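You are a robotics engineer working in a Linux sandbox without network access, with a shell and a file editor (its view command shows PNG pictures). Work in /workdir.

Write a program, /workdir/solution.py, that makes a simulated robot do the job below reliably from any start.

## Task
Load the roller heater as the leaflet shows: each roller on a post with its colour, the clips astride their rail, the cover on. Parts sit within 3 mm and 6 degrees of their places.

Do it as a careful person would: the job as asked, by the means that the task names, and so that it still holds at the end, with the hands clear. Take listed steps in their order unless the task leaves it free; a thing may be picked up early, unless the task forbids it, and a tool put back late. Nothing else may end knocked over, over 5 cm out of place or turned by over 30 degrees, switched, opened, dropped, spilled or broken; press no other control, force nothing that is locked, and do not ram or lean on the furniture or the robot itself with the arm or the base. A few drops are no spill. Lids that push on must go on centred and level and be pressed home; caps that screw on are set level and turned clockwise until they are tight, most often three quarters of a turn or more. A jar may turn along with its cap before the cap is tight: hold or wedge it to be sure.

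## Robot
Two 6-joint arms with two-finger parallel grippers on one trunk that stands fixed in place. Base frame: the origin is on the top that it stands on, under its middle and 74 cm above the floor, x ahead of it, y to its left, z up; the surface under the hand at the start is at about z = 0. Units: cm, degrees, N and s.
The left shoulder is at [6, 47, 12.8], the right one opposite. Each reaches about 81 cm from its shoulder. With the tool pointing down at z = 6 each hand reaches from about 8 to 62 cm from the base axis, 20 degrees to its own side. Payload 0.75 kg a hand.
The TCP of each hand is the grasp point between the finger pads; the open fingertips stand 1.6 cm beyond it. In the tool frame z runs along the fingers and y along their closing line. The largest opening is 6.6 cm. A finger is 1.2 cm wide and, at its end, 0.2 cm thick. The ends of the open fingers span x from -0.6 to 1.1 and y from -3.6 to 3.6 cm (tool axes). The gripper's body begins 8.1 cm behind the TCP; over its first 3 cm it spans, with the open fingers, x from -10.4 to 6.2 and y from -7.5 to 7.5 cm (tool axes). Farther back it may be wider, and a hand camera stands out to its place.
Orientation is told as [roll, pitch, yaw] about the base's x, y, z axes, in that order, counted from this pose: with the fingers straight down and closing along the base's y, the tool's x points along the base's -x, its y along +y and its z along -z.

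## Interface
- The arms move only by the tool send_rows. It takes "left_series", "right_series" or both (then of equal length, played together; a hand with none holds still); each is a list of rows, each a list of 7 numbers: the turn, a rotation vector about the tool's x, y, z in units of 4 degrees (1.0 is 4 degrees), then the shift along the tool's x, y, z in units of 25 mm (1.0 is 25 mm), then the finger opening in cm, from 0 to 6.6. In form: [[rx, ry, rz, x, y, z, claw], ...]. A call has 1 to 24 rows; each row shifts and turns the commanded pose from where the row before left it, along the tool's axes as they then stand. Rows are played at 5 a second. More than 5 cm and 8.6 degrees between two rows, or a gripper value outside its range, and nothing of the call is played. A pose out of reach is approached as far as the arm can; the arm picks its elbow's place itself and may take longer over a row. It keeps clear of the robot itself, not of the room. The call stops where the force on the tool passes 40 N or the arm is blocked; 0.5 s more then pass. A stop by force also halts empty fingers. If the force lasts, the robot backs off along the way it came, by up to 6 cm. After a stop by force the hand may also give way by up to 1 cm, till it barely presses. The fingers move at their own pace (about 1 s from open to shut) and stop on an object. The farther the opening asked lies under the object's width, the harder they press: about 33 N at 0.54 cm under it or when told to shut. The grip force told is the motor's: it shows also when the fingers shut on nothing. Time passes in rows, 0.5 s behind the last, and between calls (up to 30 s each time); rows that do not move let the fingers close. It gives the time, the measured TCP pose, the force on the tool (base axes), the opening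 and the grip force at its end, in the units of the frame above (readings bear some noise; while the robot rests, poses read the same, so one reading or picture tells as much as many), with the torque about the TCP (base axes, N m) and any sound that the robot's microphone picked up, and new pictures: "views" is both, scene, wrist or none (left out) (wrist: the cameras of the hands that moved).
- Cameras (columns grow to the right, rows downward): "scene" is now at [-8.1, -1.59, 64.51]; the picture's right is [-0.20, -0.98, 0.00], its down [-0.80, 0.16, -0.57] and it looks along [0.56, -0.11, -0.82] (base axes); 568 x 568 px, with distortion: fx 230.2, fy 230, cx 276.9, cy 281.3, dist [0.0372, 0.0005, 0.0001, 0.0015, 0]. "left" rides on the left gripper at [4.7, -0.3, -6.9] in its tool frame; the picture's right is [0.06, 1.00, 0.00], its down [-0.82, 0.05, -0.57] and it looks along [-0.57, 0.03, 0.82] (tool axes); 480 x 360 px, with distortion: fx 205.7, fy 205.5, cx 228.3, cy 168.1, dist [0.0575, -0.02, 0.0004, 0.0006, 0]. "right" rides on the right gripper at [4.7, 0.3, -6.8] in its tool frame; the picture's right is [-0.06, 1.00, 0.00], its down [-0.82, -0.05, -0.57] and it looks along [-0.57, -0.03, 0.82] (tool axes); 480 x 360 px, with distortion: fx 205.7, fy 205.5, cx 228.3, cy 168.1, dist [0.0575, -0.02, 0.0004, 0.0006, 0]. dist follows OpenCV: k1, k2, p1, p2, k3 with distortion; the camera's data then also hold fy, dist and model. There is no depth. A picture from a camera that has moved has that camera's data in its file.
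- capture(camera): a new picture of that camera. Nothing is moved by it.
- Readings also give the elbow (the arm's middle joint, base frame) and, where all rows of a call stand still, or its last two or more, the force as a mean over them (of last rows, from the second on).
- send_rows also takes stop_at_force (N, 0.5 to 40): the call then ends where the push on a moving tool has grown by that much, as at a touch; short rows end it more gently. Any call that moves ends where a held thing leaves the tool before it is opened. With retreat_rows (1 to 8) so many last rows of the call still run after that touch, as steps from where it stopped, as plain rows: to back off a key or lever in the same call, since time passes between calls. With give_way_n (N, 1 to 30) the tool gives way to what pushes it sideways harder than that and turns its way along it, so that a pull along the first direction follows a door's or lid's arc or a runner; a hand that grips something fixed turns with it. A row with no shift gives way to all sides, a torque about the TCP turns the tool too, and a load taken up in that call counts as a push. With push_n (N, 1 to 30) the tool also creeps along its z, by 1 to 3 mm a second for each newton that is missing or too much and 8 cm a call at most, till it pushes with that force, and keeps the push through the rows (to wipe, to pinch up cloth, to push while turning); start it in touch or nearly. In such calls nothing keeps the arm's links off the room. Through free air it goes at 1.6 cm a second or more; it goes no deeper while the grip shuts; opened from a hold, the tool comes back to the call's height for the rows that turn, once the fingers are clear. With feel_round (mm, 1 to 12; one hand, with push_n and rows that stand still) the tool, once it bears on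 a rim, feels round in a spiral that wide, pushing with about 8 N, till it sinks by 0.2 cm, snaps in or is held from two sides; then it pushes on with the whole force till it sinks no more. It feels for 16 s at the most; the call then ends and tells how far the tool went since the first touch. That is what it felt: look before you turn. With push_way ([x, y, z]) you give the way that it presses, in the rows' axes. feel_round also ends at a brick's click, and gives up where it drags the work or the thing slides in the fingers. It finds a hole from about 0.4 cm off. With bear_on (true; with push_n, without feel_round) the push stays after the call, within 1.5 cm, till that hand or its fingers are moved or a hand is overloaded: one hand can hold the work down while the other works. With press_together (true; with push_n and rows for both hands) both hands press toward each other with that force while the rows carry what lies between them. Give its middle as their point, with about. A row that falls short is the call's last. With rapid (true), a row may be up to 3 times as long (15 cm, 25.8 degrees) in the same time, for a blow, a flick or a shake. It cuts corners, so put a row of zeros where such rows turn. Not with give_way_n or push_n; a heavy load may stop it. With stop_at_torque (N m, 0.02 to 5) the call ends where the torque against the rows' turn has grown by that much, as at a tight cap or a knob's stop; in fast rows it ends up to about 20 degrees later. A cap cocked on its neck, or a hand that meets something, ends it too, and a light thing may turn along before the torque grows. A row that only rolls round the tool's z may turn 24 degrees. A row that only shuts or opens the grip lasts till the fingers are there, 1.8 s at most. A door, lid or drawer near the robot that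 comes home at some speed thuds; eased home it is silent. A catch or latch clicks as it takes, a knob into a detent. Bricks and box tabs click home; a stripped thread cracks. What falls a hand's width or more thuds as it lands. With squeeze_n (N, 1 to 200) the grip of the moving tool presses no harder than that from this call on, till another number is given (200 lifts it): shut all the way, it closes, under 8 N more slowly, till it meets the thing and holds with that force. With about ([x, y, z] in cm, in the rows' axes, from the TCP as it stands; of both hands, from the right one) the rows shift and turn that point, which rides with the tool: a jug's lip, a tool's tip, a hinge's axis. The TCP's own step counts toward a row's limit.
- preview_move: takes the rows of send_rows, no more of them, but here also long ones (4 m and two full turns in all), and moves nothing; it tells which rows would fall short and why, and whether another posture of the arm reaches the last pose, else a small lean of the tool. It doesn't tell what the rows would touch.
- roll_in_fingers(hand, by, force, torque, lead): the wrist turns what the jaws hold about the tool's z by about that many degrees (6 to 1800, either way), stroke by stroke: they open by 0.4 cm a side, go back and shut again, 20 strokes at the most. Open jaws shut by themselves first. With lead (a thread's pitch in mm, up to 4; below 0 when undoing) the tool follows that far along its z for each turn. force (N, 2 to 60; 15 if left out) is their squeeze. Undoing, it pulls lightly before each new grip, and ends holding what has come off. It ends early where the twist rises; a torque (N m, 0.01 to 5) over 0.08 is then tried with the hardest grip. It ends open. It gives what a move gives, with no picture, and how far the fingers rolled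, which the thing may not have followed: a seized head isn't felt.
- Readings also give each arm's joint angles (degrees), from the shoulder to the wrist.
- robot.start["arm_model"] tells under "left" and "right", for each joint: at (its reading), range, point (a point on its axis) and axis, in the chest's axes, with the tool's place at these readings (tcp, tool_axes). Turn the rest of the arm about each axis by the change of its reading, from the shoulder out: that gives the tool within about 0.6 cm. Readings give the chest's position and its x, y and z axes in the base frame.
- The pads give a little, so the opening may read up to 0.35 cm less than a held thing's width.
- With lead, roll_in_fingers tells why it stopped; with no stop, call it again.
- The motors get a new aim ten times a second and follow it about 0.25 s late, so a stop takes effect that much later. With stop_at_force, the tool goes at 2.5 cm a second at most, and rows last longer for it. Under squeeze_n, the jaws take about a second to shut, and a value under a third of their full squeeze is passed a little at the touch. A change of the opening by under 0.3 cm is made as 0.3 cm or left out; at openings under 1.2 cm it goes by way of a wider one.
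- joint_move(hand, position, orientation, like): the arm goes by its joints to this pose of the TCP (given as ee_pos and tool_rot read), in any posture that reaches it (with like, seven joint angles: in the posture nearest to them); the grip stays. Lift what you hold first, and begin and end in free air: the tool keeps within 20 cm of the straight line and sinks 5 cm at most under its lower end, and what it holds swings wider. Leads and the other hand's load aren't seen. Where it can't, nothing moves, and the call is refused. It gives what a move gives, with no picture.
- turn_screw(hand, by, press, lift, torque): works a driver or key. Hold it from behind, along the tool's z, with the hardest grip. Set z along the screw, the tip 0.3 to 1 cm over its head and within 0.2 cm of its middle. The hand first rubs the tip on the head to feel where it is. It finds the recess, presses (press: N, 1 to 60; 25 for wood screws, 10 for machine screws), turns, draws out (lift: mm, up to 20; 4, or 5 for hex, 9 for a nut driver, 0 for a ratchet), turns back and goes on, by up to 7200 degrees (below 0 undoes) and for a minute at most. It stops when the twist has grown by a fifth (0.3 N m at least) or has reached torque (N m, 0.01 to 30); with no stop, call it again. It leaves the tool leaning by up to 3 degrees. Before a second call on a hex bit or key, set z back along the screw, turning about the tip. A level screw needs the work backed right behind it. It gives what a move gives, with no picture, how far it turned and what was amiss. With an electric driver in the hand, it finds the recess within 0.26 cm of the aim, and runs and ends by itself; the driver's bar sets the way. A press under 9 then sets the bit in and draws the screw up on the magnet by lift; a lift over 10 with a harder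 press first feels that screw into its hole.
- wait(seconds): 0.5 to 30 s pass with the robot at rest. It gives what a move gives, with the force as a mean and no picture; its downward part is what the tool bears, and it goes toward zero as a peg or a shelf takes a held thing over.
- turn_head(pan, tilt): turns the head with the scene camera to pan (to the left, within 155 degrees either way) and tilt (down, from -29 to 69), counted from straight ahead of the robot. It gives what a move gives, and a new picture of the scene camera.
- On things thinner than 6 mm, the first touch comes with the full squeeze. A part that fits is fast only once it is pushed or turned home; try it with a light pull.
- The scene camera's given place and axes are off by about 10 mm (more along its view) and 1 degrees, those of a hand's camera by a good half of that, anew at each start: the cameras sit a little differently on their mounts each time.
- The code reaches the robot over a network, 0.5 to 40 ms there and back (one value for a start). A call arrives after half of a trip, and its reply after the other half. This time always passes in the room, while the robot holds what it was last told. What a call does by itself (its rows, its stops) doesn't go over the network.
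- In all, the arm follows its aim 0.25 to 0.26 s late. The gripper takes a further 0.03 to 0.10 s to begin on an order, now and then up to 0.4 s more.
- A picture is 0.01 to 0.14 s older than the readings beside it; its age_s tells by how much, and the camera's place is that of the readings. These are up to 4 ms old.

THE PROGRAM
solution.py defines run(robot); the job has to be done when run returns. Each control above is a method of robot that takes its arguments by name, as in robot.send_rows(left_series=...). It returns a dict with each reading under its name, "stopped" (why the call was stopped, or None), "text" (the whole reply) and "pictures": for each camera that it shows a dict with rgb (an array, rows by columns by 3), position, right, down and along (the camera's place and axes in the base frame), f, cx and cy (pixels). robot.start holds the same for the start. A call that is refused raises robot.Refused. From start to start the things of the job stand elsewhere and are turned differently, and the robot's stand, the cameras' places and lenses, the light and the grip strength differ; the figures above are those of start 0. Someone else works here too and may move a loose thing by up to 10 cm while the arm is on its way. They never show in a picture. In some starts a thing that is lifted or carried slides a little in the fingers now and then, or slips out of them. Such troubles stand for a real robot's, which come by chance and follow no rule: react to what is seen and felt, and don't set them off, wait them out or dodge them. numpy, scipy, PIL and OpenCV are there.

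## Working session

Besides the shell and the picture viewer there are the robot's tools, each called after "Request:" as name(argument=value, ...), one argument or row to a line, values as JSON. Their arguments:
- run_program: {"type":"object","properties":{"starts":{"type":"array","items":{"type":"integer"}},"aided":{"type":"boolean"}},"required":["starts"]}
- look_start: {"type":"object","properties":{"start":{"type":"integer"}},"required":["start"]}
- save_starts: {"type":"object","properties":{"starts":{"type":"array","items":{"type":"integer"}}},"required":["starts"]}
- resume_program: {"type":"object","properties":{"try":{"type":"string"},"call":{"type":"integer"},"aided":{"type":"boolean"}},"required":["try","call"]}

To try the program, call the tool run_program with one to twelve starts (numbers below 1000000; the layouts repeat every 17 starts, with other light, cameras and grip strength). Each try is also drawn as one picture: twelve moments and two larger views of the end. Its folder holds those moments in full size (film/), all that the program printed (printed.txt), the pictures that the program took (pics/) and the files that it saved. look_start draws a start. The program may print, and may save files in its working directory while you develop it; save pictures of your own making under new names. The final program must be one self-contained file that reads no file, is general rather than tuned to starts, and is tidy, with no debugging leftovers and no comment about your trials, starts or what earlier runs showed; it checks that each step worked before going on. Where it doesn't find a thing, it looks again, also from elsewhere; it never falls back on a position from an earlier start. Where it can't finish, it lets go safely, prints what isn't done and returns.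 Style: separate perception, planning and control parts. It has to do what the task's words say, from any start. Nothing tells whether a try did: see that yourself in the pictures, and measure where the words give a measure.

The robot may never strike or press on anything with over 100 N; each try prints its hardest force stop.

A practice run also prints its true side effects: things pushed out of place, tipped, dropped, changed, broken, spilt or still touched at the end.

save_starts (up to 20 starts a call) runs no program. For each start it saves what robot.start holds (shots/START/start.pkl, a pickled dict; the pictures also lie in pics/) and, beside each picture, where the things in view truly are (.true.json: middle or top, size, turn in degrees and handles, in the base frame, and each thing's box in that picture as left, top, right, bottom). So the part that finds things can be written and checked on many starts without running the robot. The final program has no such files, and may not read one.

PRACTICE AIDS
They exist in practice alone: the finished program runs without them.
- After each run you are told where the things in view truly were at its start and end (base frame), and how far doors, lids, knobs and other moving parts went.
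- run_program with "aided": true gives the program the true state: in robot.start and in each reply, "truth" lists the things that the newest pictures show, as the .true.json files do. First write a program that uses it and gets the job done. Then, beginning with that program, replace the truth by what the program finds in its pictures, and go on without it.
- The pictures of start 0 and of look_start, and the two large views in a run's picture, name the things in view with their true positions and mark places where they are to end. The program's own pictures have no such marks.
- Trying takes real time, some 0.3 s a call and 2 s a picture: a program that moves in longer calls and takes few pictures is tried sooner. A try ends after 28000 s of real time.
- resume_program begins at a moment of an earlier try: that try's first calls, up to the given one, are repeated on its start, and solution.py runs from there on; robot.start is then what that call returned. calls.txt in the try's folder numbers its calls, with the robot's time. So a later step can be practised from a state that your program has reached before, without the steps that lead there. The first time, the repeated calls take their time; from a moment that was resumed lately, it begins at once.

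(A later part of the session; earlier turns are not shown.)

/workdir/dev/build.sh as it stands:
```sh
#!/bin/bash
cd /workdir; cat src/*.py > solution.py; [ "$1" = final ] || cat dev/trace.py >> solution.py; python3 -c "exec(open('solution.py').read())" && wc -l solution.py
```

```bash
cd /workdir && cat src/60_table.py src/70_plan.py
```

```text
# ---- What is known of the table ---------------------------------------------

CELLS = np.stack(np.meshgrid(np.arange(0, 60, 0.5), np.arange(-60, 60, 0.5), [0.0]), -1)[:, :, 0]
AMONG_POSTS = 7.0  # about the height at which a part lies that has fallen on the heater

# Obstacles are rounded upright prisms: x, y, yaw, half x, half y, radius, top.
ROBOT = [(0, 0, 0, 0, 0, 6.0, 5.0), (-2, 0, 0, 0, 0, 3.5, 70.0),
         *((*shoulder(hand)[:2], 0, 0, 0, radius, top)
           for hand in HANDS for radius, top in ((10.5, 1.5), (7.0, 7.5), (4.0, 18.0)))]


def prisms_of(blocks, place):
    return [(*place[:2, 3], yaw_of(place), half_x, half_y, radius, place[2, 3] + top)
            for half_x, half_y, radius, top in blocks]


def bulk_of(kind, place):
    if tilt_of(place) < 1:
        return prisms_of(kind.blocks, place)
    corners = kind.corners(place)
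    middle, size, yaw = cv2.minAreaRect(corners[:, :2].astype(np.float32))
    return [(*middle, yaw, size[0] / 2, size[1] / 2, 0, corners[:, 2].max())]


def clearance(points, prisms):
    """How far each point lies outside the nearest prism."""
    gap = np.full(points.shape[:-1], 20.0)
    for x, y, yaw, half_x, half_y, radius, top in prisms:
        out = np.abs((points[..., :2] - (x, y)) @ turn(2, yaw)[:2, :2]) - (half_x, half_y)
        aside = np.hypot(*np.moveaxis(np.maximum(out, 0), -1, 0)) + np.minimum(out.max(-1), 0) - radius
        gap = np.minimum(gap, np.maximum(aside, points[..., 2] - top))
    return gap


class Part:
    """A loose part. One that is seen nearly upright is taken to stand."""

    def __init__(self, kind, place, doubt=0.0):
        self.kind, self.grasps = kind, kind.grasps
        self.seen_at(place, doubt)

    def seen_at(self, place, doubt=0.0):
        self.middle, self.doubt = apply(place, self.kind.shape.middle), doubt
        if tilt_of(place) < self.kind.lean + 2:
            place = upright(*(self.middle - self.kind.shape.middle[2] * Z), yaw_of(place))
        self.place = place


class Hold:
    """A part in a hand, and the pose that it came from. Its place and foot are in the tool's frame."""

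    def __init__(self, kind, hand, grasp, origin):
        self.kind, self.hand, self.origin = kind, hand, origin
        self.held_by(grasp)

    def held_by(self, grasp):
        self.grasp, self.grasps, self.place = grasp, [grasp], inverse(grasp.tool)
        self.foot = self.place[:3, 3]


class Table:
    """The heater, its loaded slots, the parts that are loose or in a hand, and where the table is bare.

    lost      the kind of the part that went missing last, and the point at which to look for it
    mishaps   the tool poses at which picking or placing has gone wrong
    bare      for each cell of the table, the sum of the votes on whether it is bare
    """

    def __init__(self):
        self.heater, self.loaded, self.loose, self.hold = None, frozenset(), [], None
        self.lost, self.mishaps, self.bare = None, [], np.zeros(CELLS.shape[:2])

    def seat(self, slot):
        return self.heater @ SLOTS[slot][1]

    def open_slots(self):
        """The empty slots of the leaflet's first unfinished step."""
        empty = [slot for slot in range(len(SLOTS)) if slot not in self.loaded]
        return [slot for slot in empty if SLOTS[slot][0] is SLOTS[empty[0]][0]]

    def needed(self):
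        return Counter(kind for slot, (kind, _) in enumerate(SLOTS) if slot not in self.loaded)

    def missing(self):
        """The kinds of which fewer parts are known than are still needed."""
        return list(self.needed() - Counter(part.kind for part in self.loose))

    def on_heater(self, point):
        return (np.abs(apply(inverse(self.heater), point)[:2]) < (13.5, 7.5)).all()

    def strays(self):
        return [part for part in self.loose if self.on_heater(part.middle)]

    def candidates(self):
        """The parts that may go next: the one in the hand, any that lie on the heater, else all of the step."""
        parts = [part for part in self.loose if part.kind is SLOTS[self.open_slots()[0]][0]]
        return [self.hold] if self.hold else [part for part in parts if part in self.strays()] or parts

    def note(self, part):
        """Enter a part, unless a better sighting has one there. A doubtful sighting may be farther off its part."""
        same = [other for other in self.loose if np.linalg.norm(other.middle - part.middle)
                < 2.0 + (other.kind is part.kind) * min(14 * max(other.doubt, part.doubt), 1.6)]
        if all(other.doubt >= part.doubt for other in same):
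            self.loose = [other for other in self.loose if other not in same] + [part]

    def lose(self, kind, place, radius=0.0):
        """A part is gone from that place, and others within the radius may have been knocked."""
        point = apply(place, kind.shape.middle)
        point[2] = (AMONG_POSTS if self.on_heater(point) else FOOT) + kind.shows_at
        self.loose, self.lost = [part for part in self.loose if apart(part.place, place) > radius], (kind, point)

    def things(self, parts=()):
        """The heater and these parts, each as (shape, pose)."""
        return [(heater_shape(self.loaded), self.heater), *((part.kind.shape, part.place) for part in parts)]

    def prisms(self, without=(), also_loaded=(), leeway=0.0):
        """What a hand has to keep clear of. Loose parts count as smaller by the leeway."""
        prisms = [*ROBOT, *prisms_of([(13.5, 7.5, 0, DECK_TOP)], self.heater),
                  *prisms_of([(0.3, 6.1, 0, RAIL_TOP)], self.heater @ upright(RAIL_X, 0))]
        for slot, (kind, _) in enumerate(SLOTS):
            if slot in self.loaded or slot in also_loaded:
                prisms += bulk_of(kind, self.seat(slot))
            elif kind.round:
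                prisms += prisms_of([(0, 0, POST_RADIUS[kind.stuff], POST_TOP - DECK_TOP)], self.seat(slot))
        for part in self.loose:
            if part not in without:
                prisms += [(*plan, radius - leeway, top) for *plan, radius, top in bulk_of(part.kind, part.place)]
        return prisms

    def is_bare(self, points):
        cells = ((points[..., :2] - CELLS[0, 0, :2]) / 0.5).round().astype(int)
        column, line = np.moveaxis(np.clip(cells, 0, np.array(CELLS.shape[1::-1]) - 1), -1, 0)
        return self.bare[line, column] > 0

    def rule_out(self, point):
        self.bare[np.linalg.norm(CELLS - point, axis=-1) < 3] = -np.inf


# =============================================================================
# Planning
# =============================================================================

CARRY = 13.5  # the height of a carried part's lowest point
PICK_MARGIN, RELEASE_MARGIN = 1.8, 0.7
RELAY_COST = 5.0
SIDE_ROOM = 59.5  # how far to either side the arms may go, since a wall may stand beside the table
GUARD = 16.5  # the robot lets the knuckles come no nearer than about this to the foot of their arm
KNUCKLES = np.array([(0, -3.5, -3.5), (0, 3.5, -3.5)])
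LOWEST_JOINTS, HIGHEST_JOINTS = np.array([-130, -90, 27, -95, 20, -160]), np.array([130, 62, 158, 95, 119, 160])
WIDE_AIMS = ((30, 20), (30, 42), (45, 26))
FURTHER_AIMS = ((16, 8), (44, 4), (46, 46), (18, 30), (30, 56), (54, 14))

# A part goes to a slot, with its place in the heater's frame, or to a place on the table, with no slot.
Move = namedtuple("Move", "cost hand part grasp pick_turn slot place")


def reaches(q):
    return ((q > LOWEST_JOINTS) & (q < HIGHEST_JOINTS)).all(-1)


def carried(tools, points):
    """Points of the tool's frame, for a stack of tool poses."""
    return points @ np.swapaxes(tools[..., :3, :3], -1, -2) + tools[..., None, :3, 3]


def outreach(points):
    """How far the hand reaches toward the leaflet, which leans at the back of the table."""
    return (points[..., 0] - 0.5 * points[..., 2]).max(-1) - 46


def trespass(hand, tools):
    """By how much the arm comes too near to a side wall or to the robot itself, for a stack of tool poses."""
    bearing, lean = np.radians(np.moveaxis(inverse_kinematics(hand, tools), -1, 0)[:2])
    elbow, body = shoulder(hand)[1] + UPPER_ARM[2] * np.sin(lean) * np.sin(bearing), carried(tools, HAND_BODY)
    aside = np.maximum(np.abs(elbow) + 3.5, np.abs(body[..., 1]).max(-1)) - SIDE_ROOM
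    guarded = GUARD - np.linalg.norm(carried(tools, KNUCKLES) - shoulder(hand) * [1, 1, 0.25], axis=-1).min(-1)
    inside = 1.5 - clearance(body, ROBOT).min(-1)
    return np.maximum(aside, 0) + 0.3 * np.maximum(guarded, 0) ** 2 + 3 * np.maximum(inside, 0)


def roomy(hand, tool):
    """The tool's pose, shifted on the level as little as will give the arm room."""
    shifts = grid(9, 1.5)
    costs = 10 * trespass(hand, np.array([shifted(tool, by) for by in shifts])) + np.linalg.norm(shifts, axis=1)
    return shifted(tool, shifts[costs.argmin()])


def within_reach(model, tool, pivot):
    """The tool's pose, leant toward the shoulder about the pivot as far as the arm needs it."""
    axis = unit(np.cross(Z, shoulder(model.hand) - pivot))
    for angle in np.arange(0, 20, 0.5):
        leant = turned_about(tool, Rotation.from_rotvec(np.radians(angle) * axis).as_matrix(), pivot)
        if model.joints(leant)[2] > LOWEST_JOINTS[2]:
            break
    return leant


def swing(model, start, end):
    """Poses on an arc round the shoulder, turning as the joints do on their straight way."""
    first, last, centre = model.joints(start), model.joints(end), shoulder(model.hand)
    a, b = (np.array([np.hypot(x, y), np.arctan2(y, x), z]) for x, y, z in (T[:3, 3] - centre for T in (start, end)))

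    def pose_at(t):
        radius, bearing, z = a + t * (b - a)
        return pose(model.tool(first + t * (last - first))[:3, :3],
                    centre + [radius * np.cos(bearing), radius * np.sin(bearing), z])

    step = 20 * max((to_twist(inverse(pose_at(t)) @ pose_at(t + 0.05)) for t in (0, 0.5, 0.95)), key=np.linalg.norm)
    count = int(max(np.linalg.norm(step[3:]) / 3.0, np.degrees(np.linalg.norm(step[:3])) / 7.0)) + 1
    return [roomy(model.hand, pose_at(k / count)) for k in range(1, count)] + [end]


def aloft(kind, place):
    """The pose at which a part is carried over a place."""
    return shifted(place, max(CARRY - kind.span(place)[0], 0) * Z)


def drawn_back(tool, rise):
    """The tool's pose, drawn back along its fingers until it has risen by that much."""
    return shifted(tool, tool[:3, 2] * rise / tool[2, 2])


def way_up(tool):
    """The way up between the fingers, scaled to rise by 1."""
    way = Z - tool[2, 1] * tool[:3, 1]
    return way / way[2]


def overshoot(grasp):
    """How far along the rail to aim a clip: it swivels toward the camera as it slides, the more if the hand leans."""
    return 0.02 + 0.0002 * (180 - tilt_of(grasp.tool)) ** 2


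# ---- Where to look from -----------------------------------------------------

def vantages(model, aims, heights, pitches, ahead, asides=(0,)):
    """Tool poses that the arm reaches and from which its camera sees one of the aims, with their joint angles."""
    tools = []
    for aim, yaw, pitch, height, aside in itertools.product(aims, range(0, 360, 15), pitches, heights, asides):
        tool = tool_pose((0, 0, height), yaw, pitch)
        eye, ray = apply(tool, model.mount[:3, 3]), tool[:3, :3] @ [-ahead, aside, 1]
        tools.append(shifted(tool, aim - eye - ray * (aim[2] - eye[2]) / ray[2]))
    tools = np.array(tools)
    q, points = model.joints(tools), carried(tools, hand_points(FULLY_OPEN))
    clear = (clearance(points, ROBOT).min(-1) > 3) & (outreach(points) < 0) & (trespass(model.hand, tools) == 0)
    good = reaches(q) & (q[:, 2] > 36) & (np.abs(q[:, 5]) < 110) & clear
    return tools[good], q[good]


def varied_vantages(model, aims, heights, count):
    """Vantages in postures that differ as much as they can."""
    tools, q = vantages(model, aims, heights, (-8, 4, 16, 28), 0.4)
    if not len(tools):
        return []
    spaced = q * [1, 1, 1, 2, 1, 0.5]
    gaps, chosen = -np.linalg.norm(spaced - spaced.mean(0), axis=1), []
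    for _ in range(min(count, len(tools))):
        chosen.append(gaps.argmax())
        gaps = np.linalg.norm(spaced[:, None] - spaced[chosen], axis=2).min(1)
    return [tools[k] for k in chosen[:1] + sorted(chosen[1:], key=lambda k: q[k, 5])]


def heater_vantages(model, heater, count):
    return varied_vantages(model, apply(heater, [(x, 0, DECK_TOP) for x in (-5, 0, 5)]), (17, 23), count)


def side_stations(models, table, slot, busy):
    """For each hand a (hand, tool pose) from which a clip's seat is seen across the rail, the better first."""
    stations, corners = [], CLIP.corners(SLOTS[slot][1])
    for hand, model in models.items():
        tools, q = vantages(model, [apply(table.heater, corners.mean(0))], [CARRY + 2], (0, 12, 24), 0.2,
                            (-0.7, -0.35, 0, 0.35, 0.7))
        eyes = apply(inverse(table.heater), carried(tools, model.mount[None, :3, 3])[:, 0])
        free = [(heater_shape(table.loaded).cast(eye, corners)[0] > np.linalg.norm(corners - eye, axis=1) - 1).mean()
                for eye in eyes]
        across, along, _ = np.abs(unit(eyes - corners.mean(0))).T
        costs = 0.15 * along + np.abs(q[:, 5]) / 1500 + 0.15 * (hand != busy) - np.square(free) * across.clip(0, 0.65)
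        stations += [(costs[k], hand, tools[k]) for k in np.argsort(costs)[:1]]
    return [(hand, tool) for _, hand, tool in sorted(stations, key=lambda station: station[0])]


def stations_round(models, point):
    """A few (hand, tool pose) from which a point is seen from several sides."""
    hand = "left" if point[1] > 0 else "right"
    return [(hand, tool) for tool in varied_vantages(models[hand], [point], [max(17, point[2] + 9)], 4)]


def survey_rounds(models):
    """Lists of (hand, tool pose) that cover the table, first coarsely, then closely."""
    for height, aims in itertools.product((26, 19), (WIDE_AIMS, FURTHER_AIMS)):
        stations = []
        for hand, (x, y) in itertools.product(HANDS, aims):
            tools, q = vantages(models[hand], [np.array([x, y * SIDE[hand], 3.0])], [height], (0, 10, 20, 30), 0.33)
            strain = (q[:, 5] / 90) ** 2 + ramp(q[:, 2], 60, 30) + (1 + tools[:, 2, 2]) * 10
            stations += [(hand, tools[k]) for k in np.argsort(strain)[:1]]
        yield stations


# ---- What to move, and how --------------------------------------------------

def share_in_sight(model, tools, points):
    """The share of the points that the camera sees beside the fingers, for a stack of tool poses."""
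    seen = (points - carried(tools, model.mount[None, :3, 3])) @ tools[..., :3, :3]
    ahead, aside = -seen[..., 0] / seen[..., 2], np.abs(seen[..., 1]) / seen[..., 2]
    return ((ahead > -0.05) & (ahead < 0.4) & (aside < 0.9)).mean(-1)


def posture_costs(model, tools, rises, landmarks):
    """The cost to the arm of these tool poses, and of rising from them, first clear, then to carry."""
    low, clear, carrying = (model.joints(shifted(tools, rise * Z)) for rise in (0, *rises))
    cost = 2 * ramp(carrying[:, 2], 45, 11) ** 2 + 2 * ramp(clear[:, 2], 45, 22) ** 2
    cost += (low[:, 5] / 160) ** 2 + ramp(carrying[:, 4], 112, 120) + 50 * (carrying[:, 4] > 122)
    cost += 10 * np.max([trespass(model.hand, shifted(tools, rise * Z)) for rise in (0, rises[1])], 0)
    for rise in rises if landmarks is not None else ():
        cost += 1.5 * np.exp(-8 * share_in_sight(model, shifted(tools, rise * Z), landmarks))
    return np.where(reaches(low) & reaches(clear), cost, np.inf)


def best_move(part, picks, puts, slot, place):
    total = picks.min(2) + puts.min(2)
    best = hand, grasp = np.unravel_index(total.argmin(), total.shape)
    pick_turn, put_turn = (part.kind.turns[costs[best].argmin()] for costs in (picks, puts))
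    return Move(total[best], HANDS[hand], part, part.grasps[grasp], pick_turn, slot, place @ put_turn)


def cheapest(moves):
    return min((move for move in moves if move and np.isfinite(move.cost)), key=lambda move: move.cost, default=None)


class Planner:
    """Chooses the next move. Costs are arrays by hand, grasp and turn, infinite where a thing can't be done."""

    def __init__(self, models, table):
        self.models, self.table, self.slot = models, table, None

    def site_costs(self, kind, grasps, place, prisms, seated=False):
        """The costs of holding a part at a place."""
        tools = place @ kind.turns @ np.array([[grasp.tool] for grasp in grasps])
        tilt, cant = np.degrees(np.arccos(np.clip([-tools[..., 2, 2], np.abs(tools[..., 2, 1])], -1, 1)))
        awkward = np.array([[grasp.makeshift + 4.0 * is_lengthwise(grasp)] for grasp in grasps])
        usable = (tilt < 60) & (cant > 55) & (seated * awkward == 0)
        cost = (awkward + (tilt / (kind.easy if seated else 35)) ** 2 + ((90 - cant) / 15) ** 2)[usable]
        tools, bottom = tools[usable], kind.span(place)[0]

        margin = RELEASE_MARGIN if seated else PICK_MARGIN
        points = carried(tools, np.array([hand_points(grasp.width + margin) for grasp in grasps])[usable.nonzero()[0]])
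        near = [p for p in prisms if np.hypot(*(p[:2] - place[:2, 3])) < 26 + np.hypot(*p[3:5]) + p[5]]
        gap = np.minimum(clearance(points, near), points[..., 2] + 0.3 - min(bottom, FOOT)).min(-1, initial=20)
        cost += np.where(gap > -0.3, 2 * np.exp(-gap / 0.5), np.inf) + 0.5 * np.maximum(outreach(points) - 1, 0)
        for failed in self.table.mishaps:
            alike = (tools[:, :3, :3] * failed[:3, :3]).sum((1, 2)) > 1 + 2 * np.cos(np.radians(25))
            cost += 2.5 * alike * (np.linalg.norm(tools[:, :3, 3] - failed[:3, 3], axis=1) < 2.5)

        rises = 1 + (kind.entry if seated else 1), max(CARRY - bottom, 2)
        landmarks = apply(self.table.heater, heater_shape(self.table.loaded).points[::3]) if seated else None
        costs = np.full((len(HANDS), *usable.shape), np.inf)
        costs[:, usable] = [cost + posture_costs(self.models[hand], tools, rises, landmarks) for hand in HANDS]
        return costs

    def pick_costs(self, part):
        """The costs of picking a part. If it is hemmed in, the hand may ease its loose neighbours aside."""
        if part is self.table.hold:
            return np.array([[[0 if hand == part.hand else np.inf]] for hand in HANDS])
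        for leeway in (0.0, 0.5, 1.0):
            costs = self.site_costs(part.kind, part.grasps, part.place, self.table.prisms([part], leeway=leeway))
            if np.isfinite(costs).any():
                break
        return costs + 20 * leeway

    def seat_costs(self, slot, grasps=None, also_loaded=()):
        kind, prisms = SLOTS[slot][0], self.table.prisms(self.table.strays(), also_loaded)
        grasps, seat = grasps or kind.grasps, self.table.seat(slot)
        costs = self.site_costs(kind, grasps, seat, prisms, seated=True)
        if kind is not CLIP:
            return costs
        # A neighbour on the camera's side hides the divider that a clip is aimed by, and a stretched arm aims badly.
        hidden = clearance(seat[:3, 3] - 3 * (seat @ kind.turns)[:, :3, 1] + 3 * Z, prisms) < 0
        stretch = np.linalg.norm([(seat[:3, 3] - shoulder(hand))[:2] for hand in HANDS], axis=1)
        return costs + 0.7 * hidden + 12 * ramp(stretch, 54, 59)[:, None, None]

    def next_slot(self, picks):
        """The open slot that begins the cheapest order of filling them all, for parts that cost so much to pick."""
        handicap = np.minimum(picks.min(2), picks.min() + RELAY_COST).clip(0, 50)

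        @functools.lru_cache(maxsize=None)
        def cost(slot, earlier):
            return min((self.seat_costs(slot, also_loaded=earlier).min(2) + handicap).min(), 100)

        return min(itertools.permutations(self.table.open_slots()),
                   key=lambda order: sum(cost(slot, frozenset(order[:k])) for k, slot in enumerate(order)))[0]

    def bare_places(self, part, attitude, hands, count):
        """Poses on the bare table, clear of everything else and handy for these hands."""
        corners = part.kind.corners(attitude)
        ticks = np.array(list(itertools.product(np.linspace(0, 1, 7), repeat=2)))
        outline = np.c_[corners.min(0)[:2] - 1.0 + ticks * (np.ptp(corners, axis=0)[:2] + 2.0), 0 * ticks[:, 0]]
        shifts = CELLS[20:-16:4, 28:96:4].reshape(-1, 3)
        shifts = shifts[self.table.is_bare(outline + shifts[:, None]).mean(1) > 0.97]
        room = clearance(outline + shifts[:, None], self.table.prisms([part])).min(1)
        stretch = sum((np.linalg.norm((shifts - shoulder(hand))[:, :2], axis=1) - 42) ** 2 for hand in hands)
        order = np.argsort(stretch / 100 - np.minimum(room, 8) / 3 + ramp(np.linalg.norm(shifts, axis=1), 22, 12))
        return [shifted(attitude, shifts[k]) for k in order[room[order] > 1.0][:count]]

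    def stopover(self, part, picks, onward, rests=(np.eye(4),)):
        """The best move to a place on the table from which a further move, with these costs, takes the part on."""
        kind, prisms, moves = part.kind, self.table.prisms([part]), []
        hands = [HANDS[costs.min((1, 2)).argmin()] for costs in (picks, onward)]
        for rest in rests:
            yaws = [0] if kind.round and tilt_of(rest) < 1 else range(0, 180 if tilt_of(rest) < 1 else 360, 45)
            for attitude in turned(rest, yaws):
                for place in self.bare_places(part, attitude, hands, max(24 // len(yaws), 4)):
                    there = self.site_costs(kind, kind.grasps, place, prisms)
                    puts = self.site_costs(kind, part.grasps, place, prisms) if part is self.table.hold else there
                    move = best_move(part, picks, puts, None, place)
                    moves.append(move._replace(cost=move.cost + RELAY_COST + (there.min(2) + onward.min(2)).min()))
        return cheapest(moves)

    def turn_over(self, part, picks):
        """The best move that lays a part down so that a hand can stand it up from there."""
        tilts = np.array([[180 - tilt_of(grasp.tool)] for grasp in part.kind.grasps])
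        onward = np.where(tilts < 56, (tilts / 35) ** 2, np.inf) * np.ones((len(HANDS), 1, 1))
        return self.stopover(part, picks, onward + 0.01 * picks.min((1, 2), keepdims=True).clip(0, 50), part.kind.rests)

    def refuge(self, hold):
        """Where to put down a part that isn't to go on."""
        move = self.stopover(hold, self.pick_costs(hold), self.pick_costs(hold))
        return move.place if move else hold.origin

    def next_move(self):
        """The next move, or None."""
        table = self.table
        options = sorted(((part, self.pick_costs(part)) for part in table.candidates()), key=lambda o: o[1].min())
        if not table.hold or self.slot not in table.open_slots():
            self.slot = self.next_slot(options[0][1])
        seats = self.seat_costs(self.slot)
        move = cheapest(best_move(part, picks, self.seat_costs(self.slot, part.grasps) if table.hold else seats,
                                  self.slot, SLOTS[self.slot][1]) for part, picks in options)
        for part, picks in options:
            least = RELAY_COST + picks.min() + seats.min()
            if np.isfinite(least) and (not move or part is options[0][0] and move.cost > least):
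                move = cheapest([move, self.stopover(part, picks, seats)])
                if not move and (part is table.hold or tilt_of(part.place) > 1):
                    move = self.turn_over(part, picks)
        return move
```

```bash
cd /workdir && dev/build.sh final && awk 'length>120' solution.py | wc -l && mkdir -p tmp/src_v17 && cp src/*.py tmp/src_v17/ && cp solution.py tmp/final_v17.py && grep -nE "open\(|truth|print\(|import " solution.py; python3 -m pyflakes solution.py 2>&1 | head; md5sum solution.py
```

```text
2258 solution.py
0
10:import copy
11:import functools
12:import itertools
13:from collections import Counter, namedtuple
15:import cv2
16:import numpy as np
17:from scipy.optimize import least_squares
18:from scipy.spatial.transform import Rotation
2228:                print(setback)
2246:                print(setback)
2248:            print(f"not done: {count} x {kind.name} not in place")
2250:            print(f"not done: a {SLOTS[slot][0].name} {fault}")
python3.13: No module named pyflakes
735fc12442984b75e5ba28cd87627463  solution.py
```

Request:
run_program(
  starts=[187,188,189,190,191,192,193,194,195,196,197,198],
)

```text
start 187: the program ran to its end; ended at 1131 s after 907 calls; force stops 0; side effects: none; picture: runs/057_start187/film.png
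truly, at the start (base frame, cm): roller heater middle [23.9, -9.5, 4.8], turned 87.0 degrees; large roller middle [48.6, 26.2, 3.7], turned 151.0 degrees; large roller middle [38.9, 1.2, 3.1], turned -33.0 degrees; large roller middle [32.8, 19.0, 3.7], turned -90.0 degrees; large roller middle [26.3, 26.5, 3.7], turned -90.0 degrees; medium roller middle [47.5, 16.0, 3.7], turned 78.0 degrees; medium roller middle [35.8, 27.0, 3.7], turned -90.0 degrees; medium roller middle [28.5, 11.0, 3.7], turned 177.0 degrees; small roller middle [39.6, 22.2, 3.7], turned -90.0 degrees; small roller middle [26.9, 21.9, 3.7], turned -180.0 degrees; small roller middle [28.1, 17.5, 3.7], turned -15.0 degrees; roller clip middle [29.8, -33.5, 2.5], turned -94.0 degrees; roller clip middle [30.5, -39.8, 2.5], turned 21.0 degrees; roller clip middle [26.8, -45.5, 2.5], turned -90.0 degrees; roller clip middle [26.8, -51.5, 2.5], turned -90.0 degrees; clear roller cover middle [43.4, -42.5, 5.7], turned -90.0 degrees
truly, at the end (base frame, cm): roller heater middle [23.9, -9.4, 4.8], turned 87.0 degrees; large roller middle [20.7, -4.4, 8.1], turned 97.0 degrees; large roller middle [20.2, -14.5, 8.1], turned -46.0 degrees; large roller middle [20.0, -19.4, 8.1], turned -162.0 degrees; large roller middle [20.5, -9.4, 8.1], turned -70.0 degrees; medium roller middle [27.2, -20.2, 8.1], turned -6.0 degrees; medium roller middle [27.4, -16.4, 8.1], turned -163.0 degrees; medium roller middle [27.6, -12.6, 8.1], turned 162.0 degrees; small roller middle [27.8, -9.1, 8.1], turned -101.0 degrees; small roller middle [27.9, -6.0, 8.1], turned 168.0 degrees; small roller middle [28.1, -2.9, 8.1], turned -58.0 degrees; roller clip middle [26.1, 0.9, 6.9], turned -94.0 degrees; roller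 clip middle [23.0, 1.0, 6.9], turned -93.0 degrees; roller clip middle [29.0, 0.7, 6.9], turned -93.0 degrees; roller clip middle [20.0, 1.2, 6.9], turned -93.0 degrees; clear roller cover middle [23.9, -9.5, 9.4], turned -93.0 degrees

start 188: the program ran to its end; ended at 1344 s after 1015 calls; force stops 0; side effects: none; picture: runs/057_start188/film.png
truly, at the start (base frame, cm): roller heater middle [21.5, -6.7, 4.8], turned 179.0 degrees; large roller middle [36.7, 34.7, 3.7], turned 126.0 degrees; large roller middle [34.8, 16.0, 3.7], turned -90.0 degrees; large roller middle [24.4, 24.4, 3.7], turned -171.0 degrees; large roller middle [21.3, 31.5, 3.7], turned -90.0 degrees; medium roller middle [41.2, 20.2, 3.7], turned -139.0 degrees; medium roller middle [30.8, 32.0, 3.7], turned -90.0 degrees; medium roller middle [23.7, 17.9, 3.7], turned 125.0 degrees; small roller middle [39.6, 14.7, 3.7], turned -39.0 degrees; small roller middle [37.8, 26.1, 3.7], turned 30.0 degrees; small roller middle [22.7, 9.3, 3.1], turned 76.0 degrees; roller clip middle [20.2, -31.0, 2.5], turned -142.0 degrees; roller clip middle [25.6, -35.8, 2.5], turned -45.0 degrees; roller clip middle [21.8, -40.5, 2.5], turned -90.0 degrees; roller clip middle [21.8, -46.5, 2.5], turned -90.0 degrees; clear roller cover middle [38.4, -37.5, 5.7], turned -90.0 degrees
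truly, at the end (base frame, cm): roller heater middle [21.3, -6.5, 4.8], turned 179.0 degrees; large roller middle [21.4, -10.0, 8.1], turned 47.0 degrees; large roller middle [31.4, -10.2, 8.1], turned -121.0 degrees; large roller middle [26.4, -10.0, 8.1], turned -140.0 degrees; large roller middle [16.4, -9.9, 8.1], turned -82.0 degrees; medium roller middle [28.1, -2.8, 8.1], turned -91.0 degrees; medium roller middle [24.3, -2.7, 8.1], turned -112.0 degrees; medium roller middle [31.8, -2.8, 8.1], turned 84.0 degrees; small roller middle [20.8, -2.6, 8.1], turned 1.0 degrees; small roller middle [17.7, -2.6, 8.1], turned 23.0 degrees; small roller middle [14.6, -2.6, 8.1], turned 135.0 degrees; roller clip middle [10.9, -4.8, 6.9], turned 179.0 degrees; roller clip middle [10.8, -7.8, 6.9], turned -1.0 degrees; roller clip middle [10.8, -10.9, 7.0], turned -1.0 degrees; roller clip middle [10.9, -1.8, 6.9], turned -1.0 degrees; clear roller cover middle [21.2, -6.5, 9.4], turned 179.0 degrees
a large purple roller is not where it was
a large purple roller is not where it was
a large purple roller is not where it was
a large purple roller is not where it was
the left arm stopped short: out of reach
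a large purple roller is not where it was
the left arm stopped short: out of reach
a large purple roller is not where it was
the left arm stopped short: out of reach
a large purple roller is not where it was
a large purple roller is not where it was
the left arm stopped short: out of reach
the large purple roller is not in the hand as it should be
a clip has moved
a clip has moved

start 189: the program ran to its end; ended at 919 s after 756 calls; force stops 0; side effects: none; picture: runs/057_start189/film.png
truly, at the start (base frame, cm): roller heater middle [23.7, -7.7, 4.8], turned -155.0 degrees; large roller middle [43.0, 20.6, 3.7], turned 174.0 degrees; large roller middle [33.0, 15.5, 3.7], turned -94.0 degrees; large roller middle [25.3, 23.3, 3.7], turned 107.0 degrees; large roller middle [21.3, 31.5, 3.7], turned -90.0 degrees; medium roller middle [41.7, 26.0, 3.7], turned 83.0 degrees; medium roller middle [30.8, 32.0, 3.7], turned -90.0 degrees; medium roller middle [33.1, 8.5, 3.1], turned 4.0 degrees; small roller middle [42.1, 15.8, 3.7], turned -90.0 degrees; small roller middle [31.6, 25.2, 3.7], turned -169.0 degrees; small roller middle [25.1, 8.9, 3.1], turned 72.0 degrees; roller clip middle [26.7, -31.6, 2.5], turned -125.0 degrees; roller clip middle [25.1, -25.4, 2.5], turned 135.0 degrees; roller clip middle [21.8, -40.5, 2.5], turned -90.0 degrees; roller clip middle [21.8, -46.5, 2.5], turned -90.0 degrees; clear roller cover middle [38.4, -37.5, 5.7], turned -90.0 degrees
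truly, at the end (base frame, cm): roller heater middle [23.6, -7.7, 4.8], turned -155.0 degrees; large roller middle [34.4, -6.6, 8.1], turned 3.0 degrees; large roller middle [20.7, -12.8, 8.1], turned -110.0 degrees; large roller middle [25.3, -10.8, 8.1], turned 72.0 degrees; large roller middle [29.9, -8.6, 8.1], turned -74.0 degrees; medium roller middle [31.7, 0.2, 8.1], turned 36.0 degrees; medium roller middle [24.7, -3.0, 8.1], turned -113.0 degrees; medium roller middle [28.3, -1.4, 8.1], turned -61.0 degrees; small roller middle [18.7, -5.7, 8.1], turned -173.0 degrees; small roller middle [15.9, -7.1, 8.1], turned 115.0 degrees; small roller middle [21.6, -4.4, 8.1], turned 4.0 degrees; roller clip middle [13.5, -10.5, 6.9], turned 24.0 degrees; roller clip middle [12.3, -8.0, 6.9], turned -156.0 degrees; roller clip middle [14.8, -13.3, 7.0], turned 25.0 degrees; roller clip middle [16.0, -16.0, 6.9], turned 25.0 degrees; clear roller cover middle [23.6, -7.6, 9.4], turned -155.0 degrees
the left arm stopped short: stopped in row 7 (left hand): the held thing left the tool; the commanded pose is now the measured one
a large purple roller is not where it was
a large purple roller is not where it was
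the left arm stopped short: out of reach
a clip has moved
a clip has moved
a clip has moved

start 190: the program ran to its end; ended at 971 s after 802 calls; force stops 0; side effects: none; picture: runs/057_start190/film.png
truly, at the start (base frame, cm): roller heater middle [28.3, -3.4, 4.8], turned 165.0 degrees; large roller middle [46.7, 39.6, 3.7], turned -176.0 degrees; large roller middle [39.8, 21.0, 3.7], turned -90.0 degrees; large roller middle [34.1, 19.9, 3.7], turned -67.0 degrees; large roller middle [26.3, 36.5, 3.7], turned -90.0 degrees; medium roller middle [26.5, 30.6, 3.7], turned -104.0 degrees; medium roller middle [35.8, 37.0, 3.7], turned -90.0 degrees; medium roller middle [24.0, 24.2, 3.7], turned -59.0 degrees; small roller middle [48.0, 24.2, 3.7], turned 74.0 degrees; small roller middle [41.4, 39.8, 3.7], turned 180.0 degrees; small roller middle [37.4, 11.4, 3.1], turned 135.0 degrees; roller clip middle [24.3, -26.9, 2.5], turned 29.0 degrees; roller clip middle [30.4, -25.5, 2.5], turned -29.0 degrees; roller clip middle [26.1, -37.4, 2.5], turned -106.0 degrees; roller clip middle [23.0, -44.4, 2.5], turned -140.0 degrees; clear roller cover middle [42.3, -33.2, 5.7], turned -93.0 degrees
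truly, at the end (base frame, cm): roller heater middle [28.1, -3.1, 4.8], turned 165.0 degrees; large roller middle [27.4, -6.5, 8.1], turned 140.0 degrees; large roller middle [37.0, -9.1, 8.1], turned 159.0 degrees; large roller middle [32.2, -7.8, 8.1], turned -59.0 degrees; large roller middle [22.5, -5.3, 8.1], turned -87.0 degrees; medium roller middle [35.6, -1.2, 8.1], turned -67.0 degrees; medium roller middle [39.3, -2.2, 8.1], turned -135.0 degrees; medium roller middle [32.0, -0.2, 8.1], turned -52.0 degrees; small roller middle [22.6, 2.3, 8.1], turned 31.0 degrees; small roller middle [25.6, 1.5, 8.1], turned 135.0 degrees; small roller middle [28.6, 0.6, 8.1], turned 170.0 degrees; roller clip middle [18.5, 1.1, 6.9], turned -15.0 degrees; roller clip middle [17.7, -1.8, 6.9], turned -15.0 degrees; roller clip middle [19.2, 4.0, 7.0], turned -15.0 degrees; roller clip middle [16.9, -4.7, 6.9], turned 165.0 degrees; clear roller cover middle [28.2, -3.0, 9.4], turned 165.0 degrees

start 191: the program ran to its end; ended at 1013 s after 863 calls; force stops 0; side effects: none; picture: runs/057_start191/film.png
truly, at the start (base frame, cm): roller heater middle [26.2, -2.2, 4.8], turned -8.0 degrees; large roller middle [46.3, 37.0, 3.7], turned -90.0 degrees; large roller middle [38.7, 23.3, 3.7], turned -136.0 degrees; large roller middle [32.6, 26.3, 3.7], turned 5.0 degrees; large roller middle [26.3, 36.5, 3.7], turned -90.0 degrees; medium roller middle [46.9, 31.8, 3.7], turned 138.0 degrees; medium roller middle [35.8, 37.0, 3.7], turned -90.0 degrees; medium roller middle [26.3, 21.0, 3.7], turned -90.0 degrees; small roller middle [49.6, 20.1, 3.7], turned -39.0 degrees; small roller middle [40.9, 35.7, 3.7], turned 107.0 degrees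; small roller middle [27.4, 28.9, 3.7], turned 151.0 degrees; roller clip middle [37.8, -16.8, 1.9], turned 109.0 degrees; roller clip middle [30.0, -25.6, 2.5], turned -95.0 degrees; roller clip middle [25.8, -38.2, 2.5], turned -92.0 degrees; roller clip middle [25.7, -44.2, 2.5], turned -92.0 degrees; clear roller cover middle [42.5, -35.7, 5.7], turned -92.0 degrees
truly, at the end (base frame, cm): roller heater middle [26.3, -1.9, 4.8], turned -7.0 degrees; large roller middle [26.6, 1.6, 8.1], turned 173.0 degrees; large roller middle [21.6, 2.2, 8.1], turned 156.0 degrees; large roller middle [31.5, 1.0, 8.1], turned -21.0 degrees; large roller middle [16.6, 2.8, 8.1], turned 164.0 degrees; medium roller middle [19.1, -4.8, 8.1], turned 173.0 degrees; medium roller middle [15.3, -4.3, 8.1], turned -168.0 degrees; medium roller middle [22.8, -5.3, 8.1], turned -91.0 degrees; small roller middle [26.3, -5.7, 8.1], turned -49.0 degrees; small roller middle [32.4, -6.5, 8.1], turned 95.0 degrees; small roller middle [29.4, -6.1, 8.1], turned 156.0 degrees; roller clip middle [36.1, -7.6, 6.9], turned 173.0 degrees; roller clip middle [36.8, -1.7, 6.9], turned -7.0 degrees; roller clip middle [37.2, 1.3, 6.9], turned -8.0 degrees; roller clip middle [36.4, -4.6, 6.9], turned -7.0 degrees; clear roller cover middle [26.2, -1.9, 9.4], turned 173.0 degrees
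the small green roller is not on its seat
a clip has moved

start 192: the program ran to its end; ended at 841 s after 764 calls; force stops 0; side effects: none; picture: runs/057_start192/film.png
truly, at the start (base frame, cm): roller heater middle [30.5, -0.4, 4.8], turned 142.0 degrees; large roller middle [46.6, 29.3, 3.7], turned -163.0 degrees; large roller middle [40.6, 18.5, 3.7], turned -40.0 degrees; large roller middle [35.6, 28.5, 3.7], turned 129.0 degrees; large roller middle [26.3, 36.5, 3.7], turned -90.0 degrees; medium roller middle [40.2, 39.9, 3.7], turned -172.0 degrees; medium roller middle [35.8, 37.0, 3.7], turned -90.0 degrees; medium roller middle [34.9, 18.7, 3.7], turned -162.0 degrees; small roller middle [49.2, 40.4, 3.7], turned -45.0 degrees; small roller middle [45.1, 34.8, 3.7], turned 17.0 degrees; small roller middle [28.5, 28.3, 3.7], turned 5.0 degrees; roller clip middle [23.6, -21.7, 2.5], turned 146.0 degrees; roller clip middle [32.0, -28.0, 2.5], turned 133.0 degrees; roller clip middle [26.4, -34.5, 2.5], turned -91.0 degrees; roller clip middle [26.3, -40.5, 2.5], turned -91.0 degrees; clear roller cover middle [43.0, -31.9, 5.7], turned -91.0 degrees
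truly, at the end (base frame, cm): roller heater middle [30.5, -0.4, 4.8], turned 142.0 degrees; large roller middle [24.5, -0.1, 8.1], turned -179.0 degrees; large roller middle [32.4, -6.3, 8.1], turned -88.0 degrees; large roller middle [28.4, -3.2, 8.1], turned 48.0 degrees; large roller middle [36.4, -9.3, 8.1], turned -119.0 degrees; medium roller middle [38.2, -1.5, 8.1], turned 149.0 degrees; medium roller middle [35.2, 0.9, 8.1], turned 170.0 degrees; medium roller middle [41.2, -3.8, 8.1], turned 169.0 degrees; small roller middle [27.5, 6.8, 8.1], turned -85.0 degrees; small roller middle [32.4, 2.9, 8.1], turned 39.0 degrees; small roller middle [30.0, 4.9, 8.1], turned -23.0 degrees; roller clip middle [23.2, 7.2, 6.9], turned 143.0 degrees; roller clip middle [19.6, 2.6, 6.9], turned 142.0 degrees; roller clip middle [25.0, 9.5, 6.9], turned -39.0 degrees; roller clip middle [21.4, 4.9, 6.9], turned -38.0 degrees; clear roller cover middle [30.6, -0.4, 9.4], turned -38.0 degrees
a clip has moved

start 193: the program ran to its end; ended at 759 s after 668 calls; force stops 0; side effects: none; picture: runs/057_start193/film.png
truly, at the start (base frame, cm): roller heater middle [26.2, -0.1, 4.8], turned 174.0 degrees; large roller middle [47.2, 28.8, 3.7], turned -174.0 degrees; large roller middle [33.1, 24.1, 3.7], turned -1.0 degrees; large roller middle [26.0, 26.6, 3.7], turned -134.0 degrees; large roller middle [26.3, 36.5, 3.7], turned -90.0 degrees; medium roller middle [40.8, 34.2, 3.7], turned -76.0 degrees; medium roller middle [35.8, 37.0, 3.7], turned -90.0 degrees; medium roller middle [31.6, 12.3, 3.1], turned 83.0 degrees; small roller middle [47.0, 18.3, 3.7], turned -179.0 degrees; small roller middle [42.7, 26.6, 3.7], turned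 2.0 degrees; small roller middle [33.0, 18.6, 3.7], turned 67.0 degrees; roller clip middle [28.4, -14.6, 1.9], turned 43.0 degrees; roller clip middle [31.9, -22.4, 2.5], turned 177.0 degrees; roller clip middle [25.7, -32.1, 2.5], turned 75.0 degrees; roller clip middle [24.1, -39.0, 2.5], turned -5.0 degrees; clear roller cover middle [42.4, -33.8, 5.7], turned -94.0 degrees
truly, at the end (base frame, cm): roller heater middle [26.2, 0.0, 4.8], turned 174.0 degrees; large roller middle [21.1, -3.0, 8.1], turned 126.0 degrees; large roller middle [31.1, -4.0, 8.1], turned 23.0 degrees; large roller middle [26.1, -3.6, 8.1], turned -180.0 degrees; large roller middle [36.1, -4.4, 8.1], turned -155.0 degrees; medium roller middle [29.6, 3.5, 8.1], turned -100.0 degrees; medium roller middle [37.2, 2.7, 8.1], turned -166.0 degrees; medium roller middle [33.3, 3.1, 8.1], turned 158.0 degrees; small roller middle [19.9, 4.4, 8.1], turned 175.0 degrees; small roller middle [23.1, 4.1, 8.1], turned -12.0 degrees; small roller middle [26.1, 3.8, 8.1], turned 102.0 degrees; roller clip middle [15.8, -0.4, 6.9], turned -6.0 degrees; roller clip middle [15.5, -3.4, 6.9], turned -6.0 degrees; roller clip middle [16.3, 5.4, 6.9], turned 175.0 degrees; roller clip middle [16.0, 2.6, 6.9], turned -6.0 degrees; clear roller cover middle [26.3, 0.0, 9.4], turned 175.0 degrees
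a clip has moved

start 194: the program ran to its end; ended at 771 s after 684 calls; force stops 0; side effects: none; picture: runs/057_start194/film.png
truly, at the start (base frame, cm): roller heater middle [27.7, 0.2, 4.8], turned -84.0 degrees; large roller middle [48.0, 21.5, 3.7], turned -150.0 degrees; large roller middle [35.0, 27.0, 3.7], turned 175.0 degrees; large roller middle [28.7, 29.4, 3.7], turned -159.0 degrees; large roller middle [26.3, 36.5, 3.7], turned -90.0 degrees; medium roller middle [47.4, 29.0, 3.7], turned -157.0 degrees; medium roller middle [35.8, 37.0, 3.7], turned -90.0 degrees; medium roller middle [26.3, 21.0, 3.7], turned -90.0 degrees; small roller middle [41.5, 35.3, 3.7], turned -111.0 degrees; small roller middle [47.2, 37.6, 3.7], turned -49.0 degrees; small roller middle [35.1, 20.5, 3.7], turned 86.0 degrees; roller clip middle [23.7, -21.7, 2.5], turned 87.0 degrees; roller clip middle [29.9, -29.6, 2.5], turned 167.0 degrees; roller clip middle [26.8, -35.5, 2.5], turned -90.0 degrees; roller clip middle [26.8, -41.5, 2.5], turned -90.0 degrees; clear roller cover middle [43.4, -32.5, 5.7], turned -90.0 degrees
truly, at the end (base frame, cm): roller heater middle [27.7, 0.2, 4.8], turned -84.0 degrees; large roller middle [31.6, -4.2, 8.1], turned 136.0 degrees; large roller middle [30.7, 5.8, 8.1], turned 160.0 degrees; large roller middle [30.2, 10.8, 8.1], turned -153.0 degrees; large roller middle [31.2, 0.7, 8.1], turned -84.0 degrees; medium roller middle [23.2, 6.7, 8.1], turned 149.0 degrees; medium roller middle [23.6, 2.8, 8.1], turned -74.0 degrees; medium roller middle [22.9, 10.4, 8.1], turned -47.0 degrees; small roller middle [24.3, -3.7, 8.1], turned 142.0 degrees; small roller middle [24.6, -6.8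, 8.1], turned -123.0 degrees; small roller middle [23.9, -0.6, 8.1], turned 85.0 degrees; roller clip middle [30.3, -10.0, 7.0], turned 96.0 degrees; roller clip middle [24.3, -10.5, 6.9], turned 97.0 degrees; roller clip middle [33.2, -9.7, 6.9], turned -84.0 degrees; roller clip middle [27.3, -10.2, 6.9], turned -84.0 degrees; clear roller cover middle [27.7, 0.3, 9.4], turned -84.0 degrees
a clip has moved

start 195: the program ran to its end; ended at 812 s after 715 calls; force stops 0; side effects: none; picture: runs/057_start195/film.png
truly, at the start (base frame, cm): roller heater middle [29.6, -3.5, 4.8], turned 9.0 degrees; large roller middle [41.5, 35.1, 3.7], turned -83.0 degrees; large roller middle [40.5, 23.8, 3.7], turned -154.0 degrees; large roller middle [31.6, 27.3, 3.7], turned -36.0 degrees; large roller middle [26.3, 36.5, 3.7], turned -90.0 degrees; medium roller middle [49.0, 21.4, 3.7], turned 6.0 degrees; medium roller middle [35.8, 37.0, 3.7], turned -90.0 degrees; medium roller middle [28.2, 18.5, 3.7], turned -112.0 degrees; small roller middle [52.7, 36.5, 3.1], turned -46.0 degrees; small roller middle [26.1, 30.2, 3.7], turned 38.0 degrees; small roller middle [28.0, 9.2, 3.1], turned 87.0 degrees; roller clip middle [31.4, -24.4, 2.5], turned -114.0 degrees; roller clip middle [24.5, -28.3, 2.5], turned -12.0 degrees; roller clip middle [26.8, -35.3, 2.5], turned 5.0 degrees; roller clip middle [26.0, -43.2, 2.5], turned -91.0 degrees; clear roller cover middle [42.7, -34.4, 5.7], turned -91.0 degrees
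truly, at the end (base frame, cm): roller heater middle [29.6, -3.7, 4.8], turned 9.0 degrees; large roller middle [19.0, -1.8, 8.1], turned 126.0 degrees; large roller middle [23.9, -1.1, 8.1], turned 155.0 degrees; large roller middle [28.8, -0.3, 8.1], turned -160.0 degrees; large roller middle [33.8, 0.5, 8.1], turned -123.0 degrees; medium roller middle [19.7, -9.1, 8.1], turned -24.0 degrees; medium roller middle [27.2, -7.9, 8.1], turned -141.0 degrees; medium roller middle [23.5, -8.5, 8.1], turned -104.0 degrees; small roller middle [30.7, -7.4, 8.1], turned -127.0 degrees; small roller middle [33.7, -6.9, 8.1], turned 69.0 degrees; small roller middle [36.9, -6.4, 8.1], turned 69.0 degrees; roller clip middle [39.2, 2.2, 6.9], turned 9.0 degrees; roller clip middle [39.6, -0.6, 6.9], turned 9.0 degrees; roller clip middle [40.1, -3.6, 6.9], turned 9.0 degrees; roller clip middle [40.6, -6.5, 6.9], turned 9.0 degrees; clear roller cover middle [29.6, -3.6, 9.4], turned -171.0 degrees
the large purple roller has shifted in the hand
a large purple roller is not where it was
a clip has moved

start 196: the program ran to its end; ended at 1093 s after 863 calls; force stops 0; side effects: none; picture: runs/057_start196/film.png
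truly, at the start (base frame, cm): roller heater middle [24.3, -14.8, 4.8], turned 9.0 degrees; large roller middle [47.7, 24.7, 3.7], turned -102.0 degrees; large roller middle [27.3, 3.9, 3.1], turned 96.0 degrees; large roller middle [27.9, 19.7, 3.7], turned -7.0 degrees; large roller middle [28.1, 28.4, 3.7], turned -102.0 degrees; medium roller middle [46.0, 16.4, 3.7], turned -102.0 degrees; medium roller middle [37.5, 26.9, 3.7], turned -102.0 degrees; medium roller middle [31.5, -1.5, 3.1], turned 16.0 degrees; small roller middle [43.7, 10.1, 3.7], turned -129.0 degrees; small roller middle [42.6, 21.7, 3.7], turned -98.0 degrees; small roller middle [40.0, 0.6, 3.1], turned -27.0 degrees; roller clip middle [24.1, -31.8, 2.5], turned -125.0 degrees; roller clip middle [32.0, -37.5, 2.5], turned -153.0 degrees; roller clip middle [19.2, -54.2, 1.9], turned -88.0 degrees; roller clip middle [24.9, -41.9, 2.5], turned -11.0 degrees; clear roller cover middle [43.4, -42.5, 5.7], turned -90.0 degrees
truly, at the end (base frame, cm): roller heater middle [24.3, -14.8, 4.8], turned 9.0 degrees; large roller middle [18.6, -12.2, 8.1], turned 137.0 degrees; large roller middle [13.6, -13.0, 8.1], turned 75.0 degrees; large roller middle [23.6, -11.3, 8.1], turned -48.0 degrees; large roller middle [28.5, -10.6, 8.1], turned -144.0 degrees; medium roller middle [18.2, -19.6, 8.1], turned -164.0 degrees; medium roller middle [21.9, -19.0, 8.1], turned -113.0 degrees; medium roller middle [14.4, -20.2, 8.1], turned 50.0 degrees; small roller middle [31.6, -17.5, 8.1], turned 139.0 degrees; small roller middle [25.4, -18.5, 8.1], turned 161.0 degrees; small roller middle [28.5, -18.0, 8.1], turned -28.0 degrees; roller clip middle [33.9, -8.7, 6.9], turned 9.0 degrees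; roller clip middle [35.3, -17.6, 6.9], turned 9.0 degrees; roller clip middle [34.8, -14.7, 6.9], turned 9.0 degrees; roller clip middle [34.4, -11.7, 6.9], turned 9.0 degrees; clear roller cover middle [24.3, -14.8, 9.4], turned -171.0 degrees
a large purple roller is not where it was
the large purple roller is not in the hand as it should be
the large purple roller is not in the hand as it should be
a cover has moved

start 197: the program ran to its end; ended at 929 s after 789 calls; force stops 0; side effects: none; picture: runs/057_start197/film.png
truly, at the start (base frame, cm): roller heater middle [30.2, 1.6, 4.8], turned -8.0 degrees; large roller middle [43.3, 37.4, 3.7], turned -42.0 degrees; large roller middle [33.6, 22.6, 3.7], turned -46.0 degrees; large roller middle [32.8, 29.0, 3.7], turned -90.0 degrees; large roller middle [26.3, 36.5, 3.7], turned -90.0 degrees; medium roller middle [45.1, 25.7, 3.7], turned -139.0 degrees; medium roller middle [35.8, 37.0, 3.7], turned -90.0 degrees; medium roller middle [23.3, 20.9, 3.7], turned -53.0 degrees; small roller middle [50.4, 43.4, 3.1], turned 75.0 degrees; small roller middle [44.9, 31.9, 3.7], turned 80.0 degrees; small roller middle [28.2, 25.9, 3.7], turned -108.0 degrees; roller clip middle [32.4, -23.0, 2.5], turned 100.0 degrees; roller clip middle [41.5, -13.7, 1.9], turned 147.0 degrees; roller clip middle [26.8, -35.5, 2.5], turned -90.0 degrees; roller clip middle [18.4, -43.4, 1.9], turned -9.0 degrees; clear roller cover middle [43.4, -32.5, 5.7], turned -90.0 degrees
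truly, at the end (base frame, cm): roller heater middle [30.2, 1.6, 4.8], turned -8.0 degrees; large roller middle [35.5, 4.3, 8.1], turned 35.0 degrees; large roller middle [30.5, 5.1, 8.1], turned -93.0 degrees; large roller middle [25.5, 5.8, 8.1], turned -118.0 degrees; large roller middle [20.6, 6.5, 8.1], turned -158.0 degrees; medium roller middle [22.9, -1.3, 8.1], turned -96.0 degrees; medium roller middle [19.1, -0.7, 8.1], turned -179.0 degrees; medium roller middle [26.6, -1.8, 8.1], turned -64.0 degrees; small roller middle [30.2, -2.2, 8.1], turned 67.0 degrees; small roller middle [36.4, -3.1, 8.1], turned 52.0 degrees; small roller middle [33.3, -2.7, 8.1], turned -100.0 degrees; roller clip middle [39.9, -4.3, 6.9], turned 172.0 degrees; roller clip middle [40.7, 1.5, 6.9], turned 170.0 degrees; roller clip middle [40.3, -1.3, 7.0], turned -7.0 degrees; roller clip middle [41.1, 4.5, 6.9], turned 172.0 degrees; clear roller cover middle [30.2, 1.6, 9.4], turned 172.0 degrees
the medium pink roller is not on its seat

start 198: the program ran to its end; ended at 974 s after 813 calls; force stops 0; side effects: none; picture: runs/057_start198/film.png
truly, at the start (base frame, cm): roller heater middle [29.2, -11.1, 4.8], turned -86.0 degrees; large roller middle [45.2, 18.1, 3.7], turned -29.0 degrees; large roller middle [39.8, 11.0, 3.7], turned -90.0 degrees; large roller middle [30.4, 17.0, 3.7], turned -57.0 degrees; large roller middle [26.3, 26.5, 3.7], turned -90.0 degrees; medium roller middle [40.6, 25.0, 3.7], turned -151.0 degrees; medium roller middle [35.8, 27.0, 3.7], turned -90.0 degrees; medium roller middle [24.1, 19.1, 3.7], turned -136.0 degrees; small roller middle [49.1, 10.9, 3.7], turned -159.0 degrees; small roller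 middle [45.8, 25.5, 3.7], turned -102.0 degrees; small roller middle [32.7, 11.2, 3.7], turned -90.0 degrees; roller clip middle [30.1, -30.2, 2.5], turned -33.0 degrees; roller clip middle [33.1, -40.6, 2.5], turned -126.0 degrees; roller clip middle [26.8, -45.5, 2.5], turned -90.0 degrees; roller clip middle [26.8, -51.5, 2.5], turned -90.0 degrees; clear roller cover middle [43.4, -42.5, 5.7], turned -90.0 degrees
truly, at the end (base frame, cm): roller heater middle [29.0, -10.8, 4.8], turned -87.0 degrees; large roller middle [32.0, -0.5, 8.1], turned -47.0 degrees; large roller middle [32.7, -15.5, 8.1], turned -108.0 degrees; large roller middle [32.2, -5.5, 8.1], turned -64.0 degrees; large roller middle [32.4, -10.5, 8.1], turned -98.0 degrees; medium roller middle [24.9, -4.2, 8.1], turned 151.0 degrees; medium roller middle [25.0, -8.0, 8.1], turned -118.0 degrees; medium roller middle [24.7, -0.4, 8.1], turned -74.0 degrees; small roller middle [25.5, -17.7, 8.1], turned 153.0 degrees; small roller middle [25.3, -11.5, 8.1], turned -160.0 degrees; small roller middle [25.4, -14.6, 8.1], turned -98.0 degrees; roller clip middle [25.0, -21.4, 7.0], turned -85.0 degrees; roller clip middle [27.9, -21.3, 6.9], turned 93.0 degrees; roller clip middle [34.0, -21.0, 6.9], turned -88.0 degrees; roller clip middle [31.0, -21.1, 7.0], turned -87.0 degrees; clear roller cover middle [29.0, -10.9, 9.4], turned -87.0 degrees
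a clip is not where it was
```

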